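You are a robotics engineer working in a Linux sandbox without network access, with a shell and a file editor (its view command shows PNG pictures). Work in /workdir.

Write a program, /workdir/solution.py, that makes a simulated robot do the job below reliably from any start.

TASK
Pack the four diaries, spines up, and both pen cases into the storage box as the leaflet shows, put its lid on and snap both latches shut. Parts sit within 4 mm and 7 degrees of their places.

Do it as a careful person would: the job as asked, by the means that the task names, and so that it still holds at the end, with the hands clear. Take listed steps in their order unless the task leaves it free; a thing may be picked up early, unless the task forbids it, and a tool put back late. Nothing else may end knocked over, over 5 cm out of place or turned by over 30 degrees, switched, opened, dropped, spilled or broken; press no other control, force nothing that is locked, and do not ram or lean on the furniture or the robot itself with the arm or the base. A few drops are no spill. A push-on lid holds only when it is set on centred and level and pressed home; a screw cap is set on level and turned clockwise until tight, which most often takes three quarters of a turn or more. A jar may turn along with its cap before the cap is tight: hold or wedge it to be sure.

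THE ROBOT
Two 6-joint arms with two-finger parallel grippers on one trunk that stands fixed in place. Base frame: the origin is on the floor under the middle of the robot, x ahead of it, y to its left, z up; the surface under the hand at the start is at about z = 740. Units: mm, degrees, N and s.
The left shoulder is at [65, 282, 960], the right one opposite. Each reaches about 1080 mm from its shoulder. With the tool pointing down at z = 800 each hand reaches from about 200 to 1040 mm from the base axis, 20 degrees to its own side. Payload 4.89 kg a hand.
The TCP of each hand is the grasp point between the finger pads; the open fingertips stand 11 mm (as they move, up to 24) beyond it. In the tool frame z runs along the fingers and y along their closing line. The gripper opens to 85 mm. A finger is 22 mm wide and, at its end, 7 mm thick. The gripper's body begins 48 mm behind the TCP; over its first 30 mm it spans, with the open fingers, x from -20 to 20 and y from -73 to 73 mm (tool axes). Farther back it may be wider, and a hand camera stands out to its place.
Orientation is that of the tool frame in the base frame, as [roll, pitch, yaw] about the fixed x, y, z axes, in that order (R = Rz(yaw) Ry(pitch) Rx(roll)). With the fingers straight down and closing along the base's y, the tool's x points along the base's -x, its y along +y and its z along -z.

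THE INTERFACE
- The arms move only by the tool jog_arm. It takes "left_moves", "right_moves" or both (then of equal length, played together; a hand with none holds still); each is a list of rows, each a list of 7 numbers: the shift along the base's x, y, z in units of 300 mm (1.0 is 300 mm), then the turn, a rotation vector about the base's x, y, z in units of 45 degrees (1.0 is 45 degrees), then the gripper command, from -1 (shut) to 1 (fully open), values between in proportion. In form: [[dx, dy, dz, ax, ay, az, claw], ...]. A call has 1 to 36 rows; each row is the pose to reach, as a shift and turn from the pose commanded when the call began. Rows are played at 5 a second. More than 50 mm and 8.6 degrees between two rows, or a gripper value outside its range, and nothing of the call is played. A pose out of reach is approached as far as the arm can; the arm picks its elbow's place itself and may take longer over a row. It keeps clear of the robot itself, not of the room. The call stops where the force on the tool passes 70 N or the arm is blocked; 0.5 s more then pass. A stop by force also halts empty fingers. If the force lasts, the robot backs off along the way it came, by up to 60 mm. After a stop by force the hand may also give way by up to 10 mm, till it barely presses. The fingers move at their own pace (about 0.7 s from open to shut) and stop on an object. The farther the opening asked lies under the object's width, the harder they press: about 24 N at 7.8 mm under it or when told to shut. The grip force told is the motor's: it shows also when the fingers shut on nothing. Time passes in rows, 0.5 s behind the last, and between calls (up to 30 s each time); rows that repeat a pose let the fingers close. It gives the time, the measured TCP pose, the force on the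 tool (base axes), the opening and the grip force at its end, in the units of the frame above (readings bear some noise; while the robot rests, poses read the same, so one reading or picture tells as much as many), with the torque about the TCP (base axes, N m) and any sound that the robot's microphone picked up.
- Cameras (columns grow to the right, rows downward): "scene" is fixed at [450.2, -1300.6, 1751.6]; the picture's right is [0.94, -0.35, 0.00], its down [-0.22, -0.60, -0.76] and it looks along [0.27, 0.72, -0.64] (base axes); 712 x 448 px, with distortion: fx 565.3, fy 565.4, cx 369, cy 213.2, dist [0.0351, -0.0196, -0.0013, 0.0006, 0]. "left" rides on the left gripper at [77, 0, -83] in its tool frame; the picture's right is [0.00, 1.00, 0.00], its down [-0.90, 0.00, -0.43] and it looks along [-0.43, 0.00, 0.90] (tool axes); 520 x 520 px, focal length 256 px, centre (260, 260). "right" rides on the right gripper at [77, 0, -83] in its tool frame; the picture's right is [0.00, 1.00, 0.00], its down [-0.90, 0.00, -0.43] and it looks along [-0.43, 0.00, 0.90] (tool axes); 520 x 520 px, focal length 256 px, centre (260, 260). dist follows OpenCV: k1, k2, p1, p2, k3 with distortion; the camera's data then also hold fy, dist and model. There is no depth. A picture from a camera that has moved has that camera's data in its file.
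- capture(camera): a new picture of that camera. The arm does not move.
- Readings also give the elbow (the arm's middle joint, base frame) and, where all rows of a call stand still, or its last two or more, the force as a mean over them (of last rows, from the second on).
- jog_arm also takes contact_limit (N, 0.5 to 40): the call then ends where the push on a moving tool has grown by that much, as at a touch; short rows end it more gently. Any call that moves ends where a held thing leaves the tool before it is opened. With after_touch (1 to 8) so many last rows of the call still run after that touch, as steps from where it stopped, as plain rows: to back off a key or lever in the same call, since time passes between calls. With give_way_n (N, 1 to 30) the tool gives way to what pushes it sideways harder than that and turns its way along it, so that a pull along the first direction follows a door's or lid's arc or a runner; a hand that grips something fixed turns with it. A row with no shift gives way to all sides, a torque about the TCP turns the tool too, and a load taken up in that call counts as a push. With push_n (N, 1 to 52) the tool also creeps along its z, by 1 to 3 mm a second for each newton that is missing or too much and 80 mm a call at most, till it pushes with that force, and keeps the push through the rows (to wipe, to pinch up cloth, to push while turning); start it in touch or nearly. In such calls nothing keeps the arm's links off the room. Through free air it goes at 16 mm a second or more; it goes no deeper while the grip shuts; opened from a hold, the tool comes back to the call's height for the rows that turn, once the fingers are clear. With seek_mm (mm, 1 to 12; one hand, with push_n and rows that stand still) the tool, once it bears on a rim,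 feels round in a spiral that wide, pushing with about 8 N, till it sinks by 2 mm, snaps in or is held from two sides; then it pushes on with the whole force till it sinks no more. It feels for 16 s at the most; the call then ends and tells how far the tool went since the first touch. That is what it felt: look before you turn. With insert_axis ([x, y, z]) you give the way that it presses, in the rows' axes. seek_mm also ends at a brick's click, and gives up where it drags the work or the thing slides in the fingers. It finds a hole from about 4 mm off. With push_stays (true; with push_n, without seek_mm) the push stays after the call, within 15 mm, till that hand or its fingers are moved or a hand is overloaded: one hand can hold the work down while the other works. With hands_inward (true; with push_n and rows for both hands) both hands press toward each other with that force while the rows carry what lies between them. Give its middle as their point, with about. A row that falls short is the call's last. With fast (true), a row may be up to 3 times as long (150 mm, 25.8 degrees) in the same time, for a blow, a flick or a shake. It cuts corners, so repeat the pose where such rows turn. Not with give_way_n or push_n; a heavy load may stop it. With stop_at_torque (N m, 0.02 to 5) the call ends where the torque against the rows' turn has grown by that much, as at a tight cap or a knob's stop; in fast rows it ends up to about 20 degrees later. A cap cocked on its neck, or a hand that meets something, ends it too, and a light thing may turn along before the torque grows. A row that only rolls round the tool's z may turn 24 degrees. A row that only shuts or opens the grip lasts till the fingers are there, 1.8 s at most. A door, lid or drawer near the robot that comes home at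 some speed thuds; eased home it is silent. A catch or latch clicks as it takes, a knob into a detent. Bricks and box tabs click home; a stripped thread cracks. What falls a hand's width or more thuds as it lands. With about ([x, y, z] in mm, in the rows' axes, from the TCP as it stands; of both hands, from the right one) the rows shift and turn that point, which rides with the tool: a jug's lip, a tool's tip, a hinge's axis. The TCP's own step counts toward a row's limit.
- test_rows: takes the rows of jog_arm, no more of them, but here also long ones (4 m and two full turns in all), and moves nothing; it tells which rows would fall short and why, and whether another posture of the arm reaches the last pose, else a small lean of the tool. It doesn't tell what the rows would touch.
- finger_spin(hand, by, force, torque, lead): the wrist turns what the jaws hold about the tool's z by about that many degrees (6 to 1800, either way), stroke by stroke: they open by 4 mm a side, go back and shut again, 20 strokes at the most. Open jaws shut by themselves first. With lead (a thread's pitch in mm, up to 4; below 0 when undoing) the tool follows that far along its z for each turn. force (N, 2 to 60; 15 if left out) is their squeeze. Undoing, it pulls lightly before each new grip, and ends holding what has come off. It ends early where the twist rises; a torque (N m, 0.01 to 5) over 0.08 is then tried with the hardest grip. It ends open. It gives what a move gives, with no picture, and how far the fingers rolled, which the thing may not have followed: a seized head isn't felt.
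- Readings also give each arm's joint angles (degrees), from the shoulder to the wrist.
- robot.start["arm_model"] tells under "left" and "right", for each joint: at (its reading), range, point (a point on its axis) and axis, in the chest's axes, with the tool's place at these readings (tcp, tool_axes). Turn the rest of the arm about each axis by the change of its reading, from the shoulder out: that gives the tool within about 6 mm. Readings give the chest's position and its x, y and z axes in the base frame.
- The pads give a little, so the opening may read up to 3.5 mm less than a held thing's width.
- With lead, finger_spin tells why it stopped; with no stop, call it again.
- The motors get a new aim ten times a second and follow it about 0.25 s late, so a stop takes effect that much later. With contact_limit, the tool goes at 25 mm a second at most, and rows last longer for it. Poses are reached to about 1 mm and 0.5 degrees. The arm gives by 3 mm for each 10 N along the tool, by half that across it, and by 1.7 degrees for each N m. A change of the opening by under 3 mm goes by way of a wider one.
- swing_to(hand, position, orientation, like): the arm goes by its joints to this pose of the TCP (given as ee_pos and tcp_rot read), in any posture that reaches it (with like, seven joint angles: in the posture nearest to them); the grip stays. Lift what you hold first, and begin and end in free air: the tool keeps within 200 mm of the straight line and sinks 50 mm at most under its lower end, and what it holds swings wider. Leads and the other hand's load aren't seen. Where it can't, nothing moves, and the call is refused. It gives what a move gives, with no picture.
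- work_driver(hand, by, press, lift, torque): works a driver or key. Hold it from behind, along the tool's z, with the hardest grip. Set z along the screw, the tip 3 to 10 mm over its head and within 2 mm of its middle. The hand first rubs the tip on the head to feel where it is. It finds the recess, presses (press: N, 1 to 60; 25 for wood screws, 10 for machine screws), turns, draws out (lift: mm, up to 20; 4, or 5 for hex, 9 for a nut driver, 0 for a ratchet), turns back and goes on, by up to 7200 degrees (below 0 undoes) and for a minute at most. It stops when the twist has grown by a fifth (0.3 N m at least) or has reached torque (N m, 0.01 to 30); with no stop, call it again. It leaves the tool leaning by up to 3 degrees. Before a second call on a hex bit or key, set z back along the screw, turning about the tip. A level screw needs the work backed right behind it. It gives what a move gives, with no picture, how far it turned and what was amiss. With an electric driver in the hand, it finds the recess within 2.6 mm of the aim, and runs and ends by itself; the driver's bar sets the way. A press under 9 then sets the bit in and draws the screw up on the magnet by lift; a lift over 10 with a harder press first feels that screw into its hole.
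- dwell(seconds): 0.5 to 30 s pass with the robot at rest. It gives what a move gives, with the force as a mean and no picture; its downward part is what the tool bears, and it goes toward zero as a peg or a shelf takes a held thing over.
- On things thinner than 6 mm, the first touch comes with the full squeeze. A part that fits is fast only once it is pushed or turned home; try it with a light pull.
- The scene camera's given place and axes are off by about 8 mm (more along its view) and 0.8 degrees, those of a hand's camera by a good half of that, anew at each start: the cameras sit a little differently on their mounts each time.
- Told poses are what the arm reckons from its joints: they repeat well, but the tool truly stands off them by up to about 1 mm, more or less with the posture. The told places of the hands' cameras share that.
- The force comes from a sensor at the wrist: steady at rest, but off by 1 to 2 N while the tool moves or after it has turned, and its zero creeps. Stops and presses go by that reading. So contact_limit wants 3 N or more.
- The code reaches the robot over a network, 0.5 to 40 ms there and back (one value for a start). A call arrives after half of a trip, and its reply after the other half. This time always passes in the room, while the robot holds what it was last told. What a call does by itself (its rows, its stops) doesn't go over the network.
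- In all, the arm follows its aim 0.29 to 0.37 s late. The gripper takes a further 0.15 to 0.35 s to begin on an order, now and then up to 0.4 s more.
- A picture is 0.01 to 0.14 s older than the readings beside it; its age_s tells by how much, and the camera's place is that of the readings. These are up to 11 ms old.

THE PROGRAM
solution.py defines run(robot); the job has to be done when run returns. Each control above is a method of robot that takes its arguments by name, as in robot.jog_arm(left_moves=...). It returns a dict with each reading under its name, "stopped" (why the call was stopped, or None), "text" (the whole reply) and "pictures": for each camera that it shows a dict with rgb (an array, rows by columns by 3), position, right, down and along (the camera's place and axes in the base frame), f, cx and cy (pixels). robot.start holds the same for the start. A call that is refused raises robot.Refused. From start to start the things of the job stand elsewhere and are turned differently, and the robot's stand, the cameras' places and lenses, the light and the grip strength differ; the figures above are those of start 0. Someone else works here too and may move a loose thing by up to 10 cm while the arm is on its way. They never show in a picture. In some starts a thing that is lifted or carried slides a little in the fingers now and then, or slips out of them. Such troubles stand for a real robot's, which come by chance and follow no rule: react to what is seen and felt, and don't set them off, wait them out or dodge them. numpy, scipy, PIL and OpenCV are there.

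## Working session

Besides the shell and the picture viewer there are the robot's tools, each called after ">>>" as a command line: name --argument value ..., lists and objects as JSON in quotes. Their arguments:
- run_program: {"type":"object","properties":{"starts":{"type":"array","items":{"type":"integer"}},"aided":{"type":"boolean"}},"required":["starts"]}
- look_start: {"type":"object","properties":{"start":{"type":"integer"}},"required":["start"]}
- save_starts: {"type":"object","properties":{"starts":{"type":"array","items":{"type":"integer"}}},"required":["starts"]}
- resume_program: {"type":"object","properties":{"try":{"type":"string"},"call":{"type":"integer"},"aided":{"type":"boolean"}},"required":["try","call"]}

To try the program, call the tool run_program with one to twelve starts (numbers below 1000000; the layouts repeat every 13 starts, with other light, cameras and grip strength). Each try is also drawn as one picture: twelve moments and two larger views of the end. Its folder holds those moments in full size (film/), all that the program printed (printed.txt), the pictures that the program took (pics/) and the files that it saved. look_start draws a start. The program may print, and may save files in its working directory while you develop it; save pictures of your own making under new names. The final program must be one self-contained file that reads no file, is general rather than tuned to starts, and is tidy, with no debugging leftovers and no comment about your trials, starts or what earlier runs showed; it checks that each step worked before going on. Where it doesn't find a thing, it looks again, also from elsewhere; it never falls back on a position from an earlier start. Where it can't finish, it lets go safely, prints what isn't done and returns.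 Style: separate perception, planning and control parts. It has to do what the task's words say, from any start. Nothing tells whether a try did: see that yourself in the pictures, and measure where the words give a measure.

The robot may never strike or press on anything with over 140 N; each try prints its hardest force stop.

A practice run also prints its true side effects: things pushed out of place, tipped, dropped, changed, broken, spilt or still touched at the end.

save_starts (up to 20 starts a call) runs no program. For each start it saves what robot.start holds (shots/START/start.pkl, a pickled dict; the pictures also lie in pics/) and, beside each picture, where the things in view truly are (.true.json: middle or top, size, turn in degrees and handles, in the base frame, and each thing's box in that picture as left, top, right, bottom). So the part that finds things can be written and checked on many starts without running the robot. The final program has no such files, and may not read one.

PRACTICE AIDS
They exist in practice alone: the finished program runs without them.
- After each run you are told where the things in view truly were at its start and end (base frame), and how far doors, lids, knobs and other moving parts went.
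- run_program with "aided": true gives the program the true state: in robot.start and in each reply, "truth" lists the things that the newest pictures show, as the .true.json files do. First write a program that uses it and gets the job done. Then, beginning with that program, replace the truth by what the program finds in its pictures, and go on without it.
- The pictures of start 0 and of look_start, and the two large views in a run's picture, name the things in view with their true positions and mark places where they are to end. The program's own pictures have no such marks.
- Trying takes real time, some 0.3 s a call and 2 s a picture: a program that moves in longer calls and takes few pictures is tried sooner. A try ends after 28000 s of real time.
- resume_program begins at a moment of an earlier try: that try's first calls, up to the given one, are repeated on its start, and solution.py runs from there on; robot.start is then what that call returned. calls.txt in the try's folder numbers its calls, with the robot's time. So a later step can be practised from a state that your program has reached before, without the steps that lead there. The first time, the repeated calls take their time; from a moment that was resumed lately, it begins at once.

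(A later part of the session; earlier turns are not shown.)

>>> run_program --starts '[282,275,279,284]' --aided true

```text
start 282: the program ran to its end; ended at 1277 s after 558 calls; force stops 0; side effects: none; picture: runs/023_start282/film.png
truly, at the start (base frame, mm): ribbed storage box middle [838.0, -192.0, 822.0], turned -68.0 degrees; blue diary middle [785.0, 89.0, 812.0], turned -164.0 degrees; pink diary middle [928.0, 129.0, 812.0], turned -164.0 degrees; purple diary middle [734.0, 75.0, 812.0], turned -164.0 degrees; white diary middle [877.0, 115.0, 812.0], turned -164.0 degrees; green pen case middle [831.0, 102.0, 810.0], turned -164.0 degrees; yellow pen case middle [688.0, 62.0, 810.0], turned -164.0 degrees; handled box lid middle [833.0, -629.0, 760.0], turned -120.0 degrees; left ribbed box latch middle [768.0, -21.0, 877.0], turned to 118.5 degrees (shut 0.0, open 120.0)
truly, at the end (base frame, mm): ribbed storage box middle [838.0, -192.0, 822.0], turned -68.0 degrees; blue diary middle [797.0, -91.0, 806.0], turned 112.0 degrees; pink diary middle [815.0, -134.0, 806.0], turned 112.0 degrees; purple diary middle [830.0, -180.0, 806.0], turned 112.0 degrees; white diary middle [851.0, -224.0, 806.0], turned 112.0 degrees; green pen case middle [864.0, -264.0, 804.0], turned 112.0 degrees; yellow pen case middle [882.0, -299.0, 804.0], turned 112.0 degrees; handled box lid middle [838.0, -193.0, 912.0], turned -68.0 degrees
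truly, parts that move: left ribbed box latch turns from 0 (shut) to 120 (open) degrees: 118.5 at the start, -0 to 118.5 on the way, -0 at the end; right ribbed box latch turns from 0 (shut) to 120 (open) degrees: 120 at the start, -0 to 120 on the way, -0 at the end
The box is packed and latched.

start 275: the program ran to its end; ended at 303 s after 140 calls; force stops 0; side effects: none; picture: runs/023_start275/film.png
truly, at the start (base frame, mm): ribbed storage box middle [773.0, -190.0, 822.0], turned -90.0 degrees; blue diary middle [773.0, 102.0, 812.0], turned 173.0 degrees; pink diary middle [921.0, 84.0, 812.0], turned 173.0 degrees; purple diary middle [721.0, 108.0, 812.0], turned 173.0 degrees; white diary middle [869.0, 91.0, 812.0], turned 173.0 degrees; green pen case middle [821.0, 96.0, 810.0], turned 173.0 degrees; yellow pen case middle [673.0, 114.0, 810.0], turned 173.0 degrees; handled box lid middle [909.0, -576.0, 760.0], turned -155.0 degrees; left ribbed box latch middle [772.0, -5.0, 876.0], turned to 120.0 degrees (shut 0.0, open 120.0); right ribbed box latch middle [775.0, -375.0, 876.0], turned to 120.0 degrees (shut 0.0, open 120.0); book rack middle [800.0, 99.0, 762.0], turned -7.0 degrees
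truly, at the end (base frame, mm): ribbed storage box middle [773.0, -190.0, 822.0], turned -90.0 degrees; blue diary middle [776.0, -80.0, 806.0], turned 90.0 degrees; pink diary middle [921.0, 84.0, 812.0], turned 173.0 degrees; purple diary middle [721.0, 108.0, 812.0], turned 173.0 degrees; white diary middle [869.0, 91.0, 812.0], turned 173.0 degrees; green pen case middle [821.0, 96.0, 810.0], turned 173.0 degrees; yellow pen case middle [673.0, 114.0, 810.0], turned 173.0 degrees; handled box lid middle [909.0, -576.0, 760.0], turned -155.0 degrees; right ribbed box latch middle [774.0, -375.0, 876.0], turned to 120.0 degrees (shut 0.0, open 120.0)
truly, parts that move: left ribbed box latch turns from 0 (shut) to 120 (open) degrees: 120 at the start, 120 to 120 on the way, 120 at the end; right ribbed box latch turns from 0 (shut) to 120 (open) degrees: 120 at the start, 120 to 120 on the way, 120 at the end
While packing the blue diary: no hand can carry the blue diary from where it is.
While packing the blue diary: no hand can carry the blue diary from where it is.
While packing the blue diary: no hand can carry the blue diary from where it is.
Not done: packing the blue diary, packing the pink diary, packing the purple diary, packing the white diary, packing the yellow pen case, packing the green pen case, checking the packed box, putting the lid on, shutting the first latch, shutting the second latch.

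start 279: the program ran to its end; ended at 931 s after 400 calls; force stops 0; side effects: none; picture: runs/023_start279/film.png
truly, at the start (base frame, mm): ribbed storage box middle [826.0, -146.0, 822.0], turned 100.0 degrees; blue diary middle [822.0, 200.0, 812.0], turned 171.0 degrees; pink diary middle [970.0, 177.0, 812.0], turned 171.0 degrees; purple diary middle [770.0, 208.0, 812.0], turned 171.0 degrees; white diary middle [917.0, 185.0, 812.0], turned 171.0 degrees; green pen case middle [870.0, 192.0, 810.0], turned 171.0 degrees; yellow pen case middle [723.0, 215.0, 810.0], turned 171.0 degrees; handled box lid middle [829.0, -572.0, 760.0], turned -176.0 degrees; right ribbed box latch middle [795.0, 37.0, 876.0], turned to 120.0 degrees (shut 0.0, open 120.0); left ribbed box latch middle [858.0, -329.0, 876.0], turned to 120.0 degrees (shut 0.0, open 120.0)
truly, at the end (base frame, mm): ribbed storage box middle [827.0, -146.0, 822.0], turned 100.0 degrees; blue diary middle [831.0, -157.0, 803.0], turned -168.0 degrees; pink diary middle [970.0, 177.0, 812.0], turned 171.0 degrees; purple diary middle [770.0, 208.0, 812.0], turned 171.0 degrees; white diary middle [917.0, 185.0, 812.0], turned 171.0 degrees; green pen case middle [870.0, 192.0, 810.0], turned 171.0 degrees; yellow pen case middle [723.0, 215.0, 810.0], turned 171.0 degrees; handled box lid middle [829.0, -572.0, 760.0], turned -176.0 degrees
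truly, parts that move: right ribbed box latch turns from 0 (shut) to 120 (open) degrees: 120 at the start, 120 to 120 on the way, 120 at the end; left ribbed box latch turns from 0 (shut) to 120 (open) degrees: 120 at the start, 120 to 120 on the way, 120 at the end
While packing the blue diary: not seen standing anywhere: blue diary.
While packing the blue diary: not seen standing anywhere: blue diary.
While packing the blue diary: not seen standing anywhere: blue diary.
Not done: packing the blue diary, packing the pink diary, packing the purple diary, packing the white diary, packing the yellow pen case, packing the green pen case, checking the packed box, putting the lid on, shutting the first latch, shutting the second latch.

start 284: the program ran to its end; ended at 1208 s after 551 calls; force stops 0; side effects: none; picture: runs/023_start284/film.png
truly, at the start (base frame, mm): ribbed storage box middle [836.0, -167.0, 822.0], turned -81.0 degrees; blue diary middle [770.0, 191.0, 812.0], turned 166.0 degrees; pink diary middle [914.0, 154.0, 812.0], turned 166.0 degrees; purple diary middle [719.0, 204.0, 812.0], turned 166.0 degrees; white diary middle [863.0, 167.0, 812.0], turned 166.0 degrees; green pen case middle [817.0, 179.0, 810.0], turned 166.0 degrees; yellow pen case middle [672.0, 216.0, 810.0], turned 166.0 degrees; handled box lid middle [951.0, -592.0, 760.0], turned -178.0 degrees; right ribbed box latch middle [865.0, -349.0, 876.0], turned to 120.0 degrees (shut 0.0, open 120.0); left ribbed box latch middle [807.0, 16.0, 876.0], turned to 120.0 degrees (shut 0.0, open 120.0); book rack middle [796.0, 184.0, 762.0], turned -14.0 degrees
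truly, at the end (base frame, mm): ribbed storage box middle [837.0, -164.0, 822.0], turned -80.0 degrees; blue diary middle [818.0, -56.0, 806.0], turned 100.0 degrees; pink diary middle [826.0, -103.0, 806.0], turned 100.0 degrees; purple diary middle [837.0, -150.0, 806.0], turned 100.0 degrees; white diary middle [840.0, -198.0, 806.0], turned 100.0 degrees; green pen case middle [835.0, 79.0, 780.0], turned -104.0 degrees; yellow pen case middle [855.0, -279.0, 804.0], turned 100.0 degrees; handled box lid middle [951.0, -592.0, 760.0], turned -178.0 degrees
truly, parts that move: right ribbed box latch turns from 0 (shut) to 120 (open) degrees: 120 at the start, 120 to 120 on the way, 120 at the end; left ribbed box latch turns from 0 (shut) to 120 (open) degrees: 120 at the start, 120 to 120 on the way, 120 at the end
While packing the yellow pen case: the right hand did not arrive: stopped in row 12 (right hand): the held thing left the tool; the commanded pose is now the measured one.
While packing the green pen case: the green pen case is not where it was seen before.
While packing the green pen case: the green pen case is not where it was seen before.
While packing the green pen case: the green pen case is not where it was seen before.
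While packing the green pen case: the green pen case is not where it was seen before.
Not done: packing the green pen case, checking the packed box, putting the lid on, shutting the first latch, shutting the second latch.
```

```bash
cd /workdir/dev; cat sm.sh; ./sm.sh 023 'DROP|askew|TROUBLE|FELL' 60; cat dbg.py
```

```text
#!/bin/bash
cd /workdir/runs; for d in $1*; do echo == $d; grep -E "${2:-!!|STOP|HEARD|stroke|Trouble|TROUBLE}" $d/dbg.txt | sed -e 's/stopped in row.*got//' -e 's/stopped in row [0-9]* ([a-z]* hand)://' -e 's/; the commanded pose is now the measured one//' -e 's/\.0,/,/g' -e 's/\.0\]/]/g' -e 's/  */ /g'| cut -c1-170 | head -${3:-24}; done
== 023_start275
[48 106s] !!FELL blue diary [770, 102, 864] 173.0 -> [774, 104, 812] 173.0 tilt 0 since 47
[49 107s] DROP lift 52 blue diary [770. 101.2 802.2 -0.4 0.2 -6.7] -> [774, 104, 812] 173.0 0
[50 110s] TROUBLE dropped None
[84 184s] !!FELL blue diary [770, -85, 900] 91.0 -> [776, -80, 806] 90.0 tilt 0 since 83
[85 185s] DROP put 35 blue diary [771.6 -81.3 837.5 1.3 3.7 -89.4] -> [776, -80, 806] 90.0 0
[86 187s] TROUBLE dropped None
[105 227s] TROUBLE no hand can carry the blue diary from where it is None
[121 260s] TROUBLE no hand can carry the blue diary from where it is None
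[138 296s] TROUBLE no hand can carry the blue diary from where it is None
== 023_start279
[56 135s] !!FELL blue diary [823, 199, 863] 171.0 -> [823, 200, 812] 170.0 tilt 0 since 55
[57 137s] DROP lift 51 blue diary [823.1 200.3 801. 0.1 0.3 -9. ] -> [823, 200, 812] 170.0 0
[58 139s] TROUBLE dropped None
[101 247s] !!FELL blue diary [820, -105, 881] -80.0 -> [831, -157, 803] -168.0 tilt 90 since 100
[102 248s] DROP put 17 blue diary [ 819.9 -105.6 819.1 0.2 0. 99.9] -> [831, -157, 803] -168.0 90
[103 250s] TROUBLE dropped None
[126 303s] askew blue d sup 0.78 n 62 d 8.8 0.00 true-est [ 39.5 -15.4 15.7] yaw -87.4 tilt 90/1.1
[129 309s] askew blue d sup 0.79 n 63 d 9.1 0.00 true-est [ 36.6 -10.7 14.8] yaw -86.9 tilt 90/2.2
[204 480s] TROUBLE not seen standing anywhere: blue diary None
[224 526s] askew blue d sup 0.76 n 61 d 9.5 0.00 true-est [38.5 3.7 12.5] yaw -88.4 tilt 90/1.9
[227 531s] askew blue d sup 0.79 n 63 d 9.1 0.00 true-est [ 36.8 -10.3 14.8] yaw -86.9 tilt 90/2.2
[300 700s] TROUBLE not seen standing anywhere: blue diary None
[320 746s] askew blue d sup 0.78 n 62 d 8.8 0.00 true-est [ 38.8 -16.7 13.7] yaw -87.3 tilt 90/1.1
[323 752s] askew blue d sup 0.79 n 63 d 9.1 0.00 true-est [ 36.6 -10.4 14.6] yaw -87.1 tilt 90/1.9
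[398 924s] TROUBLE not seen standing anywhere: blue diary None
== 023_start282
[54 128s] !!FELL blue diary [788, 91, 887] -164.0 -> [785, 93, 812] -164.0 tilt 1 since 53
[55 130s] DROP lift 75 blue diary [787.6 89. 824.4 0.1 0.1 15.4] -> [784, 92, 812] -164.0 0
[56 132s] TROUBLE dropped None
[96 223s] !!FELL blue diary [800, -99, 869] 112.0 -> [797, -92, 806] 112.0 tilt 0 since 95
[97 225s] DROP put 4 blue diary [797.5 -95.4 807.2 0.1 4.7 -67.8] -> [797, -92, 806] 112.0 0
[98 227s] TROUBLE dropped None
[128 296s] !!FELL pink diary [926, 130, 895] -164.0 -> [928, 132, 812] -163.0 tilt 0 since 127
[129 298s] DROP lift 83 pink diary [927.1 129.5 833.6 -0.8 -1.5 16. ] -> [928, 132, 812] -163.0 0
[130 299s] TROUBLE dropped None
[202 468s] !!FELL purple diary [737, 75, 901] -164.0 -> [735, 75, 812] -164.0 tilt 0 since 201
[203 470s] DROP lift 89 purple diary [737.1 74.1 839.3 0. 0. 15.6] -> [734, 74, 812] -164.0 0
[204 471s] TROUBLE dropped None
[245 563s] !!FELL purple diary [831, -179, 892] 113.0 -> [831, -180, 806] 112.0 tilt 0 since 244
[246 564s] DROP put 27 purple diary [ 831.2 -179.5 829.3 -0.2 0.2 -67.7] -> [831, -181, 806] 112.0 0
[247 566s] TROUBLE dropped None
[276 633s] !!FELL white diary [877, 115, 893] -164.0 -> [881, 105, 812] -165.0 tilt 0 since 275
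[277 635s] DROP lift 81 white diary [877.4 113.7 830.9 -0.5 -0.1 15.7] -> [881, 105, 812] -165.0 0
[278 637s] TROUBLE dropped None
[350 807s] !!FELL yellow pen case [687, 62, 919] -164.0 -> [689, 62, 810] -165.0 tilt 2 since 349
[351 808s] DROP lift 110 yellow pen case [687.5 61. 859.6 0. 0. 15.6] -> [687, 61, 810] -165.0 0
[351 808s] TROUBLE dropped None
[405 930s] !!FELL green pen case [825, 101, 874] -165.0 -> [829, 97, 810] -164.0 tilt 2 since 404
[406 932s] DROP lift 64 green pen case [829.9 102.4 815. 0.6 -3.9 15.1] -> [831, 98, 810] -164.0 0
[407 934s] TROUBLE dropped None
[446 1023s] !!FELL green pen case [867, -264, 869] 112.0 -> [865, -265, 804] 112.0 tilt 0 since 445
[447 1025s] DROP put 3 green pen case [ 865.6 -265.3 805.8 -0.5 0.1 -68.2] -> [865, -265, 804] 112.0 0
[448 1027s] TROUBLE dropped None
[476 1088s] !!FELL handled box lid [831, -628, 826] -120.0 -> [831, -628, 760] -120.0 tilt 0 since 475
[477 1089s] DROP lift 66 lid [ 830.1 -628.9 806.1 0.2 0.3 -30.3] -> [831, -628, 760] -120.0 0
[478 1094s] TROUBLE dropped None
[505 1150s] !!FELL handled box lid [836, -194, 953] -67.0 -> [839, -194, 912] -68.0 tilt 0 since 504
[506 1151s] DROP put 22 lid [ 835.3 -195. 934.5 0. 0.1 22.5] -> [839, -194, 912] -68.0 0
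[506 1151s] TROUBLE dropped None
== 023_start284
[49 109s] !!FELL blue diary [770, 191, 884] 166.0 -> [770, 190, 812] 166.0 tilt 0 since 48
[50 111s] DROP lift 72 blue diary [770.4 190.1 821.6 -0.3 -0.2 -14.2] -> [770, 190, 812] 166.0 0
[51 112s] TROUBLE dropped None
[91 201s] !!FELL blue diary [818, -63, 890] 100.0 -> [818, -55, 806] 100.0 tilt 1 since 90
[92 202s] DROP put 26 blue diary [819.2 -59.1 828.2 1.4 3.6 -80.7] -> [819, -56, 806] 100.0 0
[93 204s] TROUBLE dropped None
[125 276s] !!FELL pink diary [913, 155, 892] 166.0 -> [913, 150, 812] 164.0 tilt 0 since 124
[126 278s] DROP lift 80 pink diary [917. 154.2 830. -0.1 -3.1 -14.2] -> [913, 150, 812] 164.0 0
[127 280s] TROUBLE dropped None
[168 370s] !!FELL pink diary [827, -102, 867] 99.0 -> [826, -103, 806] 100.0 tilt 0 since 167
[169 371s] DROP put 2 pink diary [ 827.5 -101.7 805.1 0.2 0.1 -81. ] -> [826, -103, 806] 100.0 0
[170 374s] TROUBLE dropped None
[200 439s] !!FELL purple diary [722, 203, 903] 166.0 -> [717, 198, 812] 166.0 tilt 1 since 199
[201 440s] DROP lift 91 purple diary [722. 202.6 841.5 0. -0. -14. ] -> [718, 198, 812] 166.0 0
[202 442s] TROUBLE dropped None
[255 557s] !!FELL white diary [864, 165, 875] 166.0 -> [862, 163, 812] 166.0 tilt 0 since 254
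[256 558s] DROP lift 62 white diary [868.8 165.8 813. 0.9 -3.9 -14.5] -> [862, 163, 812] 166.0 0
[257 560s] TROUBLE dropped None
[302 657s] !!FELL white diary [841, -193, 892] 100.0 -> [840, -198, 806] 100.0 tilt 1 since 301
[303 659s] DROP put 28 white diary [ 841.6 -193. 830.8 -0.2 0.2 -80.5] -> [840, -198, 806] 100.0 0
[304 661s] TROUBLE dropped None
[333 719s] DROP lift 91 yellow pen case [671.5 217.2 810.1 0.2 0.1 -14.2] -> [673, 217, 810] 165.0 0
[334 721s] TROUBLE dropped None
[366 792s] !!FELL yellow pen case [673, 217, 850] 165.0 -> [684, 258, 810] 164.0 tilt 0 since 365
[366 792s] TROUBLE the right hand did not arrive: the held thing left the tool None
[438 956s] !!FELL green pen case [807, 177, 914] 166.0 -> [835, 79, 780] -104.0 tilt 91 since 437
[439 957s] DROP lift 108 green pen case [809.3 180.9 857.2 2.3 -1.5 -14.2] -> [835, 79, 780] -104.0 91
[439 957s] TROUBLE dropped None
[459 1000s] askew green sup 0.66 n 53 d 9.0 0.00 true-est [-11.5 0.9 -29.2] yaw -75.6 tilt 91/0.2
[468 1020s] TROUBLE the green pen case is not where it was seen before None
[486 1060s] askew green sup 0.70 n 56 d 9.1 0.00 true-est [-20.4 -0.4 -13.3] yaw -76.0 tilt 91/0.2
[495 1080s] TROUBLE the green pen case is not where it was seen before None
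[513 1121s] askew green sup 0.70 n 56 d 9.2 0.00 true-est [-23.2 -1. -13.4] yaw -76.7 tilt 91/0.2
[522 1141s] TROUBLE the green pen case is not where it was seen before None
[540 1182s] askew green sup 0.69 n 55 d 9.2 0.00 true-est [-23.1 -1. -13.3] yaw -76.8 tilt 91/0.1
[549 1202s] TROUBLE the green pen case is not where it was seen before None


# ---------------- debug layer ----------------
import pickle, time, traceback, sys
np.set_printoptions(precision=1, suppress=True, linewidth=200)
DBG = dict(truth={}, log=[], n=0, t=0, out=open('dbg.txt', 'w'))
def six(T): return np.r_[T[:3,3],Rotation.from_matrix(T[:3,:3]).as_euler('xyz',degrees=True)]
def dprint(*a): print(f"[{DBG['n']} {DBG['t']:.0f}s]", *a, file=DBG['out'], flush=True)
def tru(thing):
    t=DBG['truth'].get('ribbed storage box' if thing is None else 'handled box lid' if thing is LID else thing.name)
    return t
def vs(thing,pose):
    t=tru(thing)
    if not t or t['n']<DBG['n']-1: return ''
    c=transform(inv(pose),[t['centre']])[0]-(0,0,82.5 if thing is None else 19.7 if thing is LID else thing.size[2]/2)
    return f"true-est {c} yaw {(t['yaw']+(90 if thing is LID else 0)-heading(pose)+90)%180-90:.1f} tilt {t['tilt']}/{slant(pose):.1f}"
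def trace_note(kind, thing, r, extra):
    name = thing.name[:6] if thing else ''
    if isinstance(r, Fit):
        e = six(extra) if kind=='hand' else '' if extra is None else f'{extra:.2f}'
        dprint('   ', kind, name, f"sup {r.support:.2f} n {r.found} d {r.doubt:.1f}", e, vs(thing, r.pose) or six(r.pose)[[0,1,2,5]])
    elif isinstance(r, np.ndarray): dprint(' ', kind, name, six(r), extra or '')
    else: dprint(' ', kind, name, r, extra)
    return r
class Spy:
    def __init__(s, robot): s.r=robot; s.Refused=robot.Refused; s.start=robot.start; s.note(robot.start)
    def note(s, r):
        DBG['t']=r.get('t',DBG['t'])
        if 'left_ee_pos' in r: DBG['r']=r
        R=DBG['r']
        for t in r.get('truth') or []:
            old=DBG['truth'].get(t['name']); new=DBG['truth'][t['name']]=dict(t,n=DBG['n'],held=None)
            th=next((p for p in PARTS if p.name==t['name']), LID if 'lid' in t['name'] else None)
            for side in SIDES:
                c=transform(inv(frame(*R[side+'_ee_pos'],*R[side+'_tcp_rot'])),[t['centre']])[0]
                if th and abs(c[1])<10 and np.linalg.norm(c)<110 and R[side+'_grip_force']>5 and R[side+'_width']>8: new['held']=c
            if old is None or 'latch' in t['name']: continue
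            if new['held'] is not None and old['held'] is not None:
                if np.linalg.norm(new['held']-old['held'])>2.6: dprint('!!SLID',t['name'],old['held'],'->',new['held'],'tilt',old['tilt'],t['tilt'],'since',old['n'])
            elif new['held'] is None and np.linalg.norm(np.subtract(t['centre'],old['centre']))>(7 if old['held'] is None else 15):
                dprint('!!MOVED' if old['held'] is None else '!!FELL',t['name'],old['centre'],old['yaw'],'->',t['centre'],t['yaw'],'tilt',t['tilt'],'since',old['n'])
    def __getattr__(s, name):
        def call(**k):
            r=getattr(s.r,name)(**k); DBG['n']+=1; s.note(r)
            if r.get('stopped') or r.get('heard'):
                side='left' if 'left_moves' in k else 'right'
                dprint('STOP' if r.get('stopped') else 'HEARD', side, r.get('stopped'), r.get('heard'), r.get(side+'_ee_pos'), r.get(side+'_ft_force'), r.get(side+'_width'))
            return r
        return call
_View=View
class View(_View):
    def __init__(s, picture, mount, tool, opening):
        super().__init__(picture, mount, tool, opening)
        DBG['log'].append(dict(n=DBG['n'],picture={k:v for k,v in picture.items()},mount=mount,tool=tool,width=opening,truth=dict(DBG['truth']),
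            scene=dump_scene(DBG['work'].scene)))
def dump_scene(sc): return dict(box=sc.box,places={t.name:p for t,p in sc.places.items()},stands={t.name:p for t,p in sc.stands.items()},shut=sc.shut)
_Workplace=Workplace
class Workplace(_Workplace):
    def __init__(s, robot): super().__init__(robot); DBG['work']=s
_plan_carry=plan_carry
def plan_carry(scene, thing):
    t0=time.time(); c=_plan_carry(scene, thing)
    if c:
        g=c.grip; tip=g[:3,3]+24*g[:3,2]
        dprint(f"PLAN {thing.name} {c.side} cost {c.cost:.1f} lean {math.degrees(math.atan2(g[1,2],-g[2,2])):.0f} tip {tip} cam {transform(g,[CAMERA])[0]} {c.dock.tilt},{c.dock.spare} -> {c.goal.owner.name} {c.goal.in_box} {c.goal.turn} ({time.time()-t0:.1f}s)")
    return c
_inspect=Mover.inspect
def _i(s,with_box):
    k=len(DBG['log']); g=s.grip; _inspect(s,with_box)
    DBG['log'][k].update(held=s.thing.name,nominal=g)
Mover.inspect=_i
_find_box=find_box
def find_box(view,blocks,around):
    p=_find_box(view,blocks,around)
    if p is None: dprint('    box NOT SEEN')
    else: trace_note('box',None,replace(fit(box_tracer(view,blocks),p,FLAT,(2,)),pose=p),None)
    return p
_is_home=Scene.is_home
def _ih(s,thing,within):
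    d=inv(s.home(thing))@facing(s.places[thing],s.home(thing))
    if np.linalg.norm(d[:3,3])<20: dprint('  home',thing.name[:6],six(d)[[0,1,5]])
    return _is_home(s,thing,within)
Scene.is_home=_ih
_run=run
def run(robot):
    try: globals().get('EXPERIMENT',_run)(Spy(robot))
    except Exception: dprint(traceback.format_exc()); print(traceback.format_exc()[-150:])
    finally: pickle.dump(DBG['log'],open('log.pkl','wb'))
```

```bash
cd /workdir/dev; cat src/a_head.py src/a_grip.py src/a_scene.py src/b_see.py
```

```text
"""Packs four diaries and two pen cases into the storage box, puts the lid on and latches it.

Perception fits outlines of the known things to the hand cameras' pictures, planning chooses
grasps and paths within the arms' reach, and control carries them out and checks each step.
Lengths are in mm and angles in degrees; a pose is a 4 x 4 matrix in the base frame.
"""
import functools
import itertools
import math
from dataclasses import dataclass, field, replace

import cv2
import numpy as np
from scipy.ndimage import gaussian_filter, gaussian_filter1d, map_coordinates
from scipy.optimize import least_squares
from scipy.spatial.transform import Rotation, Slerp

# ======================================================================================
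# The things of the job
# ======================================================================================

TABLE = 740.0
TABLE_FRONT = 630.0             # the box's foot is never dragged nearer than this


@dataclass(frozen=True)
class Thing:
    """Something to carry. Its frame lies in the middle of its underside, with z up.

    For a diary, x runs from the front cover to the back and y along the spine; for the lid,
    y runs along the handle. So the fingers always close along x.
    """
    name: str
    size: tuple
    grip: float                 # width between the fingers
    weight: float               # N
    hue: float | None = None    # of the top face; None for white
    slot: float = 0.0           # place along the box's x


DIARY, PEN_CASE = (28.0, 170.0, 124.0), (18.0, 170.0, 120.0)
ROUNDING = 4.0                  # of a part's edges
SPINE = 11.0                    # how far a spine's colour reaches down a diary's end

# The leaflet's steps 2 to 4, two parts to a step, the one at the box's end first. The box's x
# runs from the wide slots to the narrow ones, and the diaries' backs face that way.
PARTS = (
    Thing("blue diary", DIARY, 28.0, 3.9, 217.0, -110.0),
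    Thing("pink diary", DIARY, 28.0, 3.9, 338.0, -62.0),
    Thing("purple diary", DIARY, 28.0, 3.9, 272.0, -14.0),
    Thing("white diary", DIARY, 28.0, 3.9, None, 34.0),
    Thing("yellow pen case", PEN_CASE, 18.0, 1.4, 49.0, 115.0),
    Thing("green pen case", PEN_CASE, 18.0, 1.4, 118.0, 77.0),
)
LID = Thing("lid", (246.0, 332.0, 17.0), 20.0, 1.7)

# Heights above the table, or above the lid's underside for its handle.
RACK_FLOOR, RACK_PEGS = 10.0, 44.0
BOX_FLOOR, BOX_RIBS, BOX_RIM, LID_SEAT = 4.0, 50.0, 165.3, 152.0
HANDLE_FOOT, HANDLE_TOP, HANDLE_REACH = 17.0, 39.0, 63.0

# The box's three beads as rounded rectangles: half length, half width, radius, height.
FOOT_BEAD = (132.5, 90.6, 18.4, 2.0)
FLANGE_BEAD = (159.5, 116.8, 37.0, 151.5)
TOP_BEAD = (149.6, 106.4, 29.2, 163.8)
RIBS, RIB_ROW = (-86.0, -38.0, 10.0, 58.0, 96.0), 48.0

HINGE = (169.5, 144.3)          # a latch's hinge: distance from the box's middle, height
LATCH_HALF = 42.0
LATCH_FACE = [(2.5, 0, z) for z in range(8, 25, 2)] + [(8.0, 0, 24.5)]    # ends at its thumb tab

FINGERTIP = 24.0                # beyond the TCP, with the fingers nearly shut
CAMERA = np.array([77.0, 0.0, -83.0])


class Trouble(Exception):
    """A step did not work out; the message says what was seen or felt."""


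# ======================================================================================
# Geometry
# ======================================================================================

DOWN = np.diag([-1.0, 1.0, -1.0, 1.0])
inv = np.linalg.inv


def frame(x=0.0, y=0.0, z=0.0, roll=0.0, tilt=0.0, yaw=0.0):
    """Poses from shifts and turns about the fixed x, y and z; the arguments broadcast."""
    values = np.stack(np.broadcast_arrays(x, y, z, roll, tilt, yaw), axis=-1).astype(float)
    flat = values.reshape(-1, 6)
    poses = np.tile(np.eye(4), (len(flat), 1, 1))
    poses[:, :3, :3] = Rotation.from_euler("xyz", flat[:, 3:], degrees=True).as_matrix()
    poses[:, :3, 3] = flat[:, :3]
    return poses.reshape(values.shape[:-1] + (4, 4))


def transform(poses, points):
    return np.asarray(points) @ np.swapaxes(poses[..., :3, :3], -1, -2) + poses[..., None, :3, 3]


def combinations(*axes):
    """All combinations of the given values, one array for each argument."""
    return np.array(list(itertools.product(*axes)), float).T


def heading(pose):
    return math.degrees(math.atan2(pose[1, 0], pose[0, 0]))


def slant(pose):
    return math.degrees(math.acos(np.clip(pose[2, 2], -1.0, 1.0)))


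def apart(a, b):
    """Distance and angle between two poses."""
    turn = Rotation.from_matrix(b[:3, :3] @ a[:3, :3].T)
    return np.linalg.norm(b[:3, 3] - a[:3, 3]), math.degrees(turn.magnitude())


def close(a, b, distance, angle):
    shift, turn = apart(a, b)
    return shift <= distance and turn <= angle


def facing(pose, other):
    """The pose or its half turn, whichever points its x more like the other's."""
    return pose if pose[:3, 0] @ other[:3, 0] >= 0 else pose @ frame(yaw=180)


def blend(a, b, step, turn, long_way=False):
    """Poses after a up to b, turning about the vertical either way round and tipping the rest."""
    _, _, sine, cosine = Rotation.from_matrix(b[:3, :3] @ a[:3, :3].T).as_quat()
    spin = (math.degrees(2 * math.atan2(sine, cosine)) + 180) % 360 - 180
    rest = Rotation.from_matrix((frame(yaw=-spin) @ b)[:3, :3] @ a[:3, :3].T).as_rotvec()
    if long_way:
        spin -= math.copysign(360, spin)
    shift = b[:3, 3] - a[:3, 3]
    angle = math.hypot(spin, math.degrees(np.linalg.norm(rest)))
    count = max(1, math.ceil(np.linalg.norm(shift) / step), math.ceil(angle / turn))
    share = np.arange(1, count + 1) / count
    poses = frame(yaw=spin * share)
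    poses[:, :3, :3] @= Rotation.from_rotvec(share[:, None] * rest).as_matrix() @ a[:3, :3]
    poses[:, :3, 3] = a[:3, 3] + share[:, None] * shift
    return poses


def gripper_balls(opening):
    """Balls (x, y, z, radius in the tool frame) that fill the gripper at this opening."""
    pad = opening / 2
    tip = math.sqrt(57.5**2 - (pad - 5.7)**2) - 33.0
    inner, outer = np.array([pad + 7.5, tip - 44.5]), np.array([pad + 25.5, tip - 51.0])
    pivot = np.array([30.6, -83.5])
    span = np.linalg.norm(outer - pivot)
    swing = (math.atan2(*(outer - pivot)[::-1])
             - math.acos((31.7**2 + span**2 - 47.7**2) / (2 * 31.7 * span)))
    crank = pivot + 31.7 * np.array([math.cos(swing), math.sin(swing)])
    quarter = [(7.5, pad + 3.7, tip - back, 3.7) for back in (3.7, 13, 23, 33)]
    quarter += [(4.0, pad + 9.5, tip - back, 4.0) for back in (13, 22, 31)]
    quarter += [(13.5, *point, 6.0) for point in np.linspace(inner, (13.2, -77.5), 3)]
    quarter += [(7.5, *(outer + share * (crank - outer)), 6.0)
                for share in (0, 0.1, 0.2, 0.3, 0.45, 0.7, 1)]
    fingers = [(sx * x, sy * y, z, r) for x, y, z, r in quarter for sx in (1, -1) for sy in (1, -1)]
    body = [(0, 18, -85, 22), (0, -18, -85, 22), (0, 0, -112, 38), (0, 0, -145, 40),
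            (0, 0, -190, 44), (86, 0, -98, 23), (-43, 0, -82, 19), (-43, 0, -104, 19)]
    return np.array(fingers + body, float)

def solid(thing, pose):
    """A thing as a block: the pose of its middle and its half sizes."""
    half = np.array(thing.size) / 2
    return pose @ frame(z=half[2]), half


def block_points(thing):
    """Points all along a thing's edges, in its frame."""
    x, y, z = thing.size
    axes = [np.linspace(a, b, 2 + int((b - a) // 15))
            for a, b in ((-x / 2, x / 2), (-y / 2, y / 2), (0, z))]
    points = combinations(*axes).T
    outermost = (points == points.min(axis=0)) | (points == points.max(axis=0))
    return points[outermost.sum(axis=1) >= 2]


def stands_in(slot, pose, across=6, along=16, above=8, turn=4):
    """Whether a part at this pose is in the slot, within these bounds."""
    offset = inv(slot) @ facing(pose, slot)
    return (np.abs(offset[:3, 3]) < (across, along, above)).all() and abs(heading(offset)) < turn


@dataclass(frozen=True)
class Spot:
    """Where a thing can be set down: a thing's home in the box, or the place it was found at."""
    owner: Thing
    in_box: bool
    turn: float = 0.0


@dataclass
class Scene:
    """Where things were last seen. What a hand holds is not among the places."""
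    box: np.ndarray | None = None
    places: dict = field(default_factory=dict)
    stands: dict = field(default_factory=dict)      # the rack's slots and the lid's first place
    shut: frozenset = frozenset()                   # the box's ends (1, -1) whose latch is shut
    lost_over: dict = field(default_factory=dict)   # the spot at which a missing thing last was

    def without(self, thing):
        return replace(self, places={t: p for t, p in self.places.items() if t != thing})

    def with_box(self, box):
        """The scene with the box, and what is in or on it, at another pose."""
        shift = box @ inv(self.box)
        return replace(self, box=box, places={thing: shift @ pose if self.in_box(pose) else pose
                                              for thing, pose in self.places.items()})

    def packed(self):
        return replace(self, places={thing: self.home(thing) for thing in (*PARTS, LID)})

    def record(self, thing, pose):
        """Notes a pose. Where a thing was first found is its stand; closer looks refine that."""
        pose = self.places[thing] = facing(pose, self.places.get(thing, np.eye(4)))
        if not self.in_box(pose) and (thing is LID or stands_in(self.stands.get(thing, pose), pose)):
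            self.stands[thing] = pose

    def follow_rack(self, parts):
        """Moves the rack's slots if these parts, which stood in their own, have all moved alike."""
        if len(parts) > 1:
            shift = self.places[parts[0]] @ inv(self.stands[parts[0]])
            if all(stands_in(shift @ self.stands[part], self.places[part]) for part in parts):
                self.stands |= {part: shift @ self.stands[part] for part in self.stands.keys() - {LID}}

    def in_box(self, pose):
        return bool((np.abs((inv(self.box) @ pose)[:2, 3]) < TOP_BEAD[:2]).all())

    def lid_is_on(self):
        return LID in self.places and self.in_box(self.places[LID])

    def is_home(self, thing, within):
        pose, home = self.places[thing], self.home(thing)
        return close(home, pose if thing.size == DIARY else facing(pose, home), within, 3)

    def home(self, thing):
        return self.box @ (frame(z=LID_SEAT, yaw=90) if thing is LID
                           else frame(x=thing.slot, z=BOX_FLOOR))

    def at(self, spot):
        pose = self.home(spot.owner) if spot.in_box else self.stands[spot.owner]
        return pose @ frame(yaw=spot.turn)

    def hinge(self, end):
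        """A latch's frame: x outward, y along the hinge."""
        return self.box @ frame(yaw=90 - 90 * end) @ frame(x=HINGE[0], z=HINGE[1])

    def blocks(self):
        """All that is opaque; the box itself is clear."""
        blocks = [solid(thing, pose) for thing, pose in self.places.items()]
        blocks += [(pose @ frame(z=RACK_PEGS / 2 - RACK_FLOOR), np.array([27, 65, RACK_PEGS / 2]))
                   for thing, pose in self.stands.items() if thing is not LID]
        if self.box is not None:
            rise = 13 if self.lid_is_on() else 0        # an open latch may stand up by then
            blocks += [(self.hinge(end) @ frame(x=14, z=rise - 7),
                        np.array([17, LATCH_HALF, rise + 9])) for end in {1, -1} - self.shut]
        return blocks


# ======================================================================================
# Perception: fitting outlines to pictures
# ======================================================================================

# How far a fit may move a pose, by the arguments of frame().
FLAT = dict(x=10, y=10, yaw=10)
ASKEW = dict(x=10, y=10, z=10, roll=3, yaw=10)
FREE = dict(x=10, y=10, z=10, roll=10, tilt=10, yaw=10)
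IN_FINGERS = dict(x=0.3, y=8, z=8, roll=8, yaw=0.1)

THIN_FROM = 230.0               # seen from nearer, the box's beads look too wide for thin lines


def told_mount(picture, tool):
    """The camera's pose in the tool frame, as the robot tells it."""
    camera = np.eye(4)
    camera[:3] = np.column_stack([picture[key] for key in ("right", "down", "along", "position")])
    return inv(tool) @ camera


class View:
    """A hand camera's picture, balanced so that its typical grey is (1, 1, 1)."""

    def __init__(self, picture, mount, tool, opening):
        self.mount, self.tool = mount, tool
        self.focal, self.centre = picture["f"], np.array([picture["cx"], picture["cy"]]) - 0.5
        rgb = np.asarray(picture["rgb"], np.float32) + 4
        self.open = self.beside_gripper(rgb.shape[:2], opening)
        pixels = rgb[self.open][::7]
        cast = np.median(pixels / pixels.mean(axis=1, keepdims=True), axis=0)
        self.colour = rgb / (cast * np.median(pixels))
        self.grey = np.log(self.colour.mean(axis=2))

    @property
    def camera(self):
        return self.tool @ self.mount

    def project(self, points):
        local = transform(inv(self.camera), points)
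        return local[..., :2] / np.maximum(local[..., 2:], 1.0) * self.focal + self.centre

    def beside_gripper(self, shape, opening):
        """The pixels that show neither the gripper nor the picture's border."""
        mask = np.zeros(shape, np.uint8)
        body = self.project(transform(self.tool, [(19, 0, -49)]))[0, 1]
        mask[4:min(int(body), shape[0] - 4), 4:-4] = 1
        balls = gripper_balls(opening)
        corners = combinations((-1, 1), (-1, 1), (-1, 1)).T
        for sign in (1, -1):
            finger = balls[(sign * balls[:, 1] > 0) & (balls[:, 3] < 10), None]
            hull = (finger[..., :3] + (finger[..., 3:] + 1) * corners).reshape(-1, 3)
            pixels = self.project(transform(self.tool, hull)).astype(np.int32)
            cv2.fillConvexPoly(mask, cv2.convexHull(pixels), 0)
        return mask > 0

    def sample(self, image, points):
        pixels = self.project(points)
        return map_coordinates(image, [pixels[..., 1], pixels[..., 0]], float, order=1)

    def shows(self, points, blocks=()):
        """Which points are in the picture, hidden neither by the gripper nor by a block."""
        seen = self.sample(self.open, points) > 0.99
        for pose, half in blocks:
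            eye = (inv(pose) @ self.camera)[:3, 3]
            rays = transform(inv(pose), points) - eye + 1e-9
            crossings = np.sort([(-half - 1 - eye) / rays, (half + 1 - eye) / rays], axis=0)
            enters, leaves = crossings[0].max(axis=-1), crossings[1].min(axis=-1)
            seen &= (enters > leaves) | (enters > 1) | (leaves < 0)
        return seen

    def likeness(self, hue):
        """How much of a hue each pixel holds; for None, how white it is."""
        angles = np.radians((hue or 0) - np.array([0, 120, 240], np.float32))
        along, across = self.colour @ np.cos(angles), self.colour @ np.sin(angles)
        if hue is None:
            return np.maximum(self.colour.mean(axis=2) - 2 * np.hypot(along, across) - 0.6, 0)
        return np.maximum(along - 1.2 * np.abs(across), 0)


@dataclass
class Outline:
    """Points on a thing's lines, in its frame: thin bright lines, or else edges that have
    their bright side to the left of the tangent as seen from above."""
    points: np.ndarray
    tangents: np.ndarray
    thin: bool = False

    def __add__(self, other):
        return Outline(np.vstack([self.points, other.points]),
                       np.vstack([self.tangents, other.tangents]), self.thin)

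    def __getitem__(self, chosen):
        return Outline(self.points[chosen], self.tangents[chosen], self.thin)

    def lowered(self, drop):
        return Outline(self.points - np.multiply.outer(drop, (0, 0, 1)), self.tangents, self.thin)

    def bulged(self, eye, radius):
        """Where edges rounded about these lines turn away from the eye."""
        normals = np.cross(self.tangents, eye - self.points)
        normals /= np.linalg.norm(normals, axis=1, keepdims=True)
        return Outline(self.points + radius * normals, self.tangents)

    def thinned(self, eye, count):
        """So many of its evenly spaced points, picked to look evenly spaced from the eye."""
        rays = self.points - eye
        lengths = np.linalg.norm(np.cross(self.tangents, rays), axis=1) / np.vecdot(rays, rays)
        lengths = np.cumsum(lengths * (1 + np.abs(self.tangents[:, 0])))    # short ends count twice
        return self[np.searchsorted(lengths, (np.arange(count) + 0.5) / count * lengths[-1])]

    def fronting(self, eye):
        """Which points of a top's outline have the side face under them turned to the eye."""
        return np.vecdot(eye - self.points, np.cross(self.tangents, (0, 0, 1))) > 0


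def rounded_rectangle(a, b, radius, height, counts, thin=False):
    """An outline with so many points on each side along x, each side along y and each corner."""
    along_x, along_y, arc = ((np.arange(count) + 0.5) / max(count, 1) for count in counts)
    half = [((a - radius) * (2 * t - 1), -b, 0.0) for t in along_x]
    half += [(a, (b - radius) * (2 * t - 1), math.pi / 2) for t in along_y]
    half += [(a - radius + radius * math.sin(turn), side * (b - radius) - radius * math.cos(turn),
              turn) for side in (-1, 1) for turn in (arc + (side > 0)) * math.pi / 2]
    x, y, turn = np.array(half + [(-x, -y, turn + math.pi) for x, y, turn in half]).T
    return Outline(np.column_stack([x, y, 0 * x + height]),
                   np.column_stack([np.cos(turn), np.sin(turn), 0 * x]), thin)


def line_strengths(view, image, plane, cells, cell, thin):
    """The picture laid onto a plane: for 16 directions, how clearly a line runs through each cell."""
    axis = (np.arange(-2 * cells, 2 * cells + 2) - 0.5) * cell / 2
    grid = transform(plane, np.dstack(np.meshgrid(axis, axis, 0.0)))
    pixels = view.project(grid).astype(np.float32)
    flat = cv2.remap(image.astype(np.float32), pixels, None, cv2.INTER_LINEAR,
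                     borderMode=cv2.BORDER_REPLICATE)
    seen = cv2.remap(view.open.astype(np.float32), pixels, None, cv2.INTER_NEAREST)
    dy, dx = np.gradient(cv2.GaussianBlur(flat, (0, 0), 0.9))
    (dyy, dxy), dxx = np.gradient(dy), np.gradient(dx, axis=1)
    strengths = []
    for turn in np.arange(16) * math.pi / 8:
        nx, ny = -math.sin(turn), math.cos(turn)
        if thin:
            across = nx * nx * dxx + 2 * nx * ny * dxy + ny * ny * dyy
            strength = (-across - np.abs(dxx + dyy - across)) / 0.02
        else:
            strength = (nx * dx + ny * dy - np.abs(ny * dx - nx * dy)) / 0.06
        strength = cv2.dilate(np.tanh(np.maximum(strength, 0)) * seen, np.ones((3, 3)))
        strengths.append(cv2.resize(strength, None, fx=0.5, fy=0.5, interpolation=cv2.INTER_AREA))
    return strengths


def search(view, image, outline, around, reach, swing, count=3):
    """The poses, shifted and turned in the plane of around, at which the outline matches best."""
    cell, step = (4.0, 3.0) if reach > 40 else (2.0, 1.5)
    span = int(reach / cell)
    rim = int(np.linalg.norm(outline.points[:, :2], axis=1).max() / cell) + 1
    strengths = {z: line_strengths(view, image, around @ frame(z=z), span + rim, cell, outline.thin)
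                 for z in np.unique(outline.points[:, 2])}
    yaws = np.arange(-swing, swing + 0.1, step)
    scores = np.zeros((len(yaws), 2 * span + 1, 2 * span + 1), np.float32)
    directions = np.degrees(np.arctan2(outline.tangents[:, 1], outline.tangents[:, 0]))
    for yaw, score in zip(yaws, scores):
        corners = np.round(transform(frame(yaw=yaw), outline.points) / cell).astype(int) + rim
        sectors = np.round((directions + yaw) / 22.5).astype(int) % 16
        for (x, y, _), z, sector in zip(corners, outline.points[:, 2], sectors):
            score += strengths[z][sector][y:y + len(score), x:x + len(score)]
    best, poses = scores.max(axis=0), []
    for _ in range(count):
        y, x = np.unravel_index(best.argmax(), best.shape)
        poses.append(around @ frame((x - span) * cell, (y - span) * cell,
                                    yaw=yaws[scores[:, y, x].argmax()]))
        cv2.circle(best, (int(x), int(y)), 4, 0, -1)
    return poses


@dataclass
class Marks:
    """Where a picture shows the lines of an outline."""
    view: View
    points: np.ndarray
    pixels: np.ndarray
    across: np.ndarray
    sought: int

    def misses(self, pose):
        return np.vecdot(self.view.project(transform(pose, self.points)) - self.pixels, self.across)


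def trace(view, image, outline, pose, window, blocks):
    """Looks for the outline's lines within so many pixels of where this pose puts them.

    In a colour image any change of colour counts as an edge.
    """
    outline = outline[view.shows(transform(pose, outline.points), blocks)]
    pixels = view.project(transform(pose, outline.points))
    along = view.project(transform(pose, outline.points + outline.tangents)) - pixels
    along /= np.linalg.norm(along, axis=1, keepdims=True)
    depths = transform(inv(view.camera) @ pose, outline.points)[:, 2:]
    zoom = np.maximum(THIN_FROM / depths, 1) if outline.thin else np.ones_like(depths)
    across = along[:, ::-1] * (1, -1) * zoom
    steps = np.arange(-window - 4, window + 4.01, 0.25)
    strip = (pixels[:, None, None] + across[:, None, None] * steps[:, None, None]
             + along[:, None, None] * np.arange(-2, 3)[:, None])
    profiles = np.array([
        map_coordinates(channel, [strip[..., 1], strip[..., 0]], float, order=1, mode="nearest")
        for channel in np.moveaxis(np.atleast_3d(image), 2, 0)]).mean(axis=3)
    if outline.thin:
        response = -gaussian_filter1d(profiles[0], 4.8, order=2, truncate=6) * 16 / 0.012
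    else:
        slopes = gaussian_filter1d(profiles, 4.0, order=1) * 4 / 0.025
        response = slopes[0] if image.ndim == 2 else np.linalg.norm(slopes, axis=0)
    response[:, np.abs(steps) > window] = 0
    offsets = steps[np.argmax(response * (1 - 0.4 * (steps / window)**2), axis=1)]
    found = (response.max(axis=1) > 1) & (np.abs(offsets) < window)
    return Marks(view, outline.points[found], (pixels + across * offsets[:, None])[found],
                 (across / zoom**2)[found], len(found))


@dataclass
class Fit:
    pose: np.ndarray
    support: float              # share of the lines in sight that were found in their place
    found: int
    doubt: float                # mm or degrees for one pixel of noise, in the worst direction

    def good(self, support=0.6, found=25, doubt=1.5):
        return self.support >= support and self.found >= found and self.doubt <= doubt

    def score(self):
        return self.found * self.support


def nudge(free, values):
    return frame(**dict(zip(free, values)))


def robust_step(misses, spread, scale):
    """The values that bring most of misses(values) to zero, and how doubtful the worst one is.

    spread tells how large each value is likely to be; scale, which misses count as outliers.
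    """
    start = misses(np.zeros(len(spread)))
    slopes = np.column_stack([misses(0.1 * unit) - start for unit in np.eye(len(spread))]) / 0.1
    values = np.zeros(len(spread))
    for wide in np.geomspace(8, 1, 10):
        weighted = slopes.T / (1 + ((start + slopes @ values) / (wide * scale))**2)
        covariance = inv(weighted @ slopes + np.diag(1.0 / np.square(spread)))
        values = -covariance @ weighted @ start
    return values, math.sqrt(covariance.diagonal().max())


def fit(tracer, pose, free, windows=(4, 2.5, 2)):
    """Refines a pose; tracer(pose, window) gives the marks of one or more pictures."""
    def misses(values):
        moved = pose @ nudge(free, values)
        return np.concatenate([m.misses(moved) for m in marks])

    for window in windows:
        marks = tracer(pose, window)
        values, doubt = robust_step(misses, list(free.values()), window / 5)
        pose = pose @ nudge(free, values)
    found = int((np.abs(misses(())) < 1.0).sum())
    return Fit(pose, found / max(sum(m.sought for m in marks), 1), found, doubt)
```

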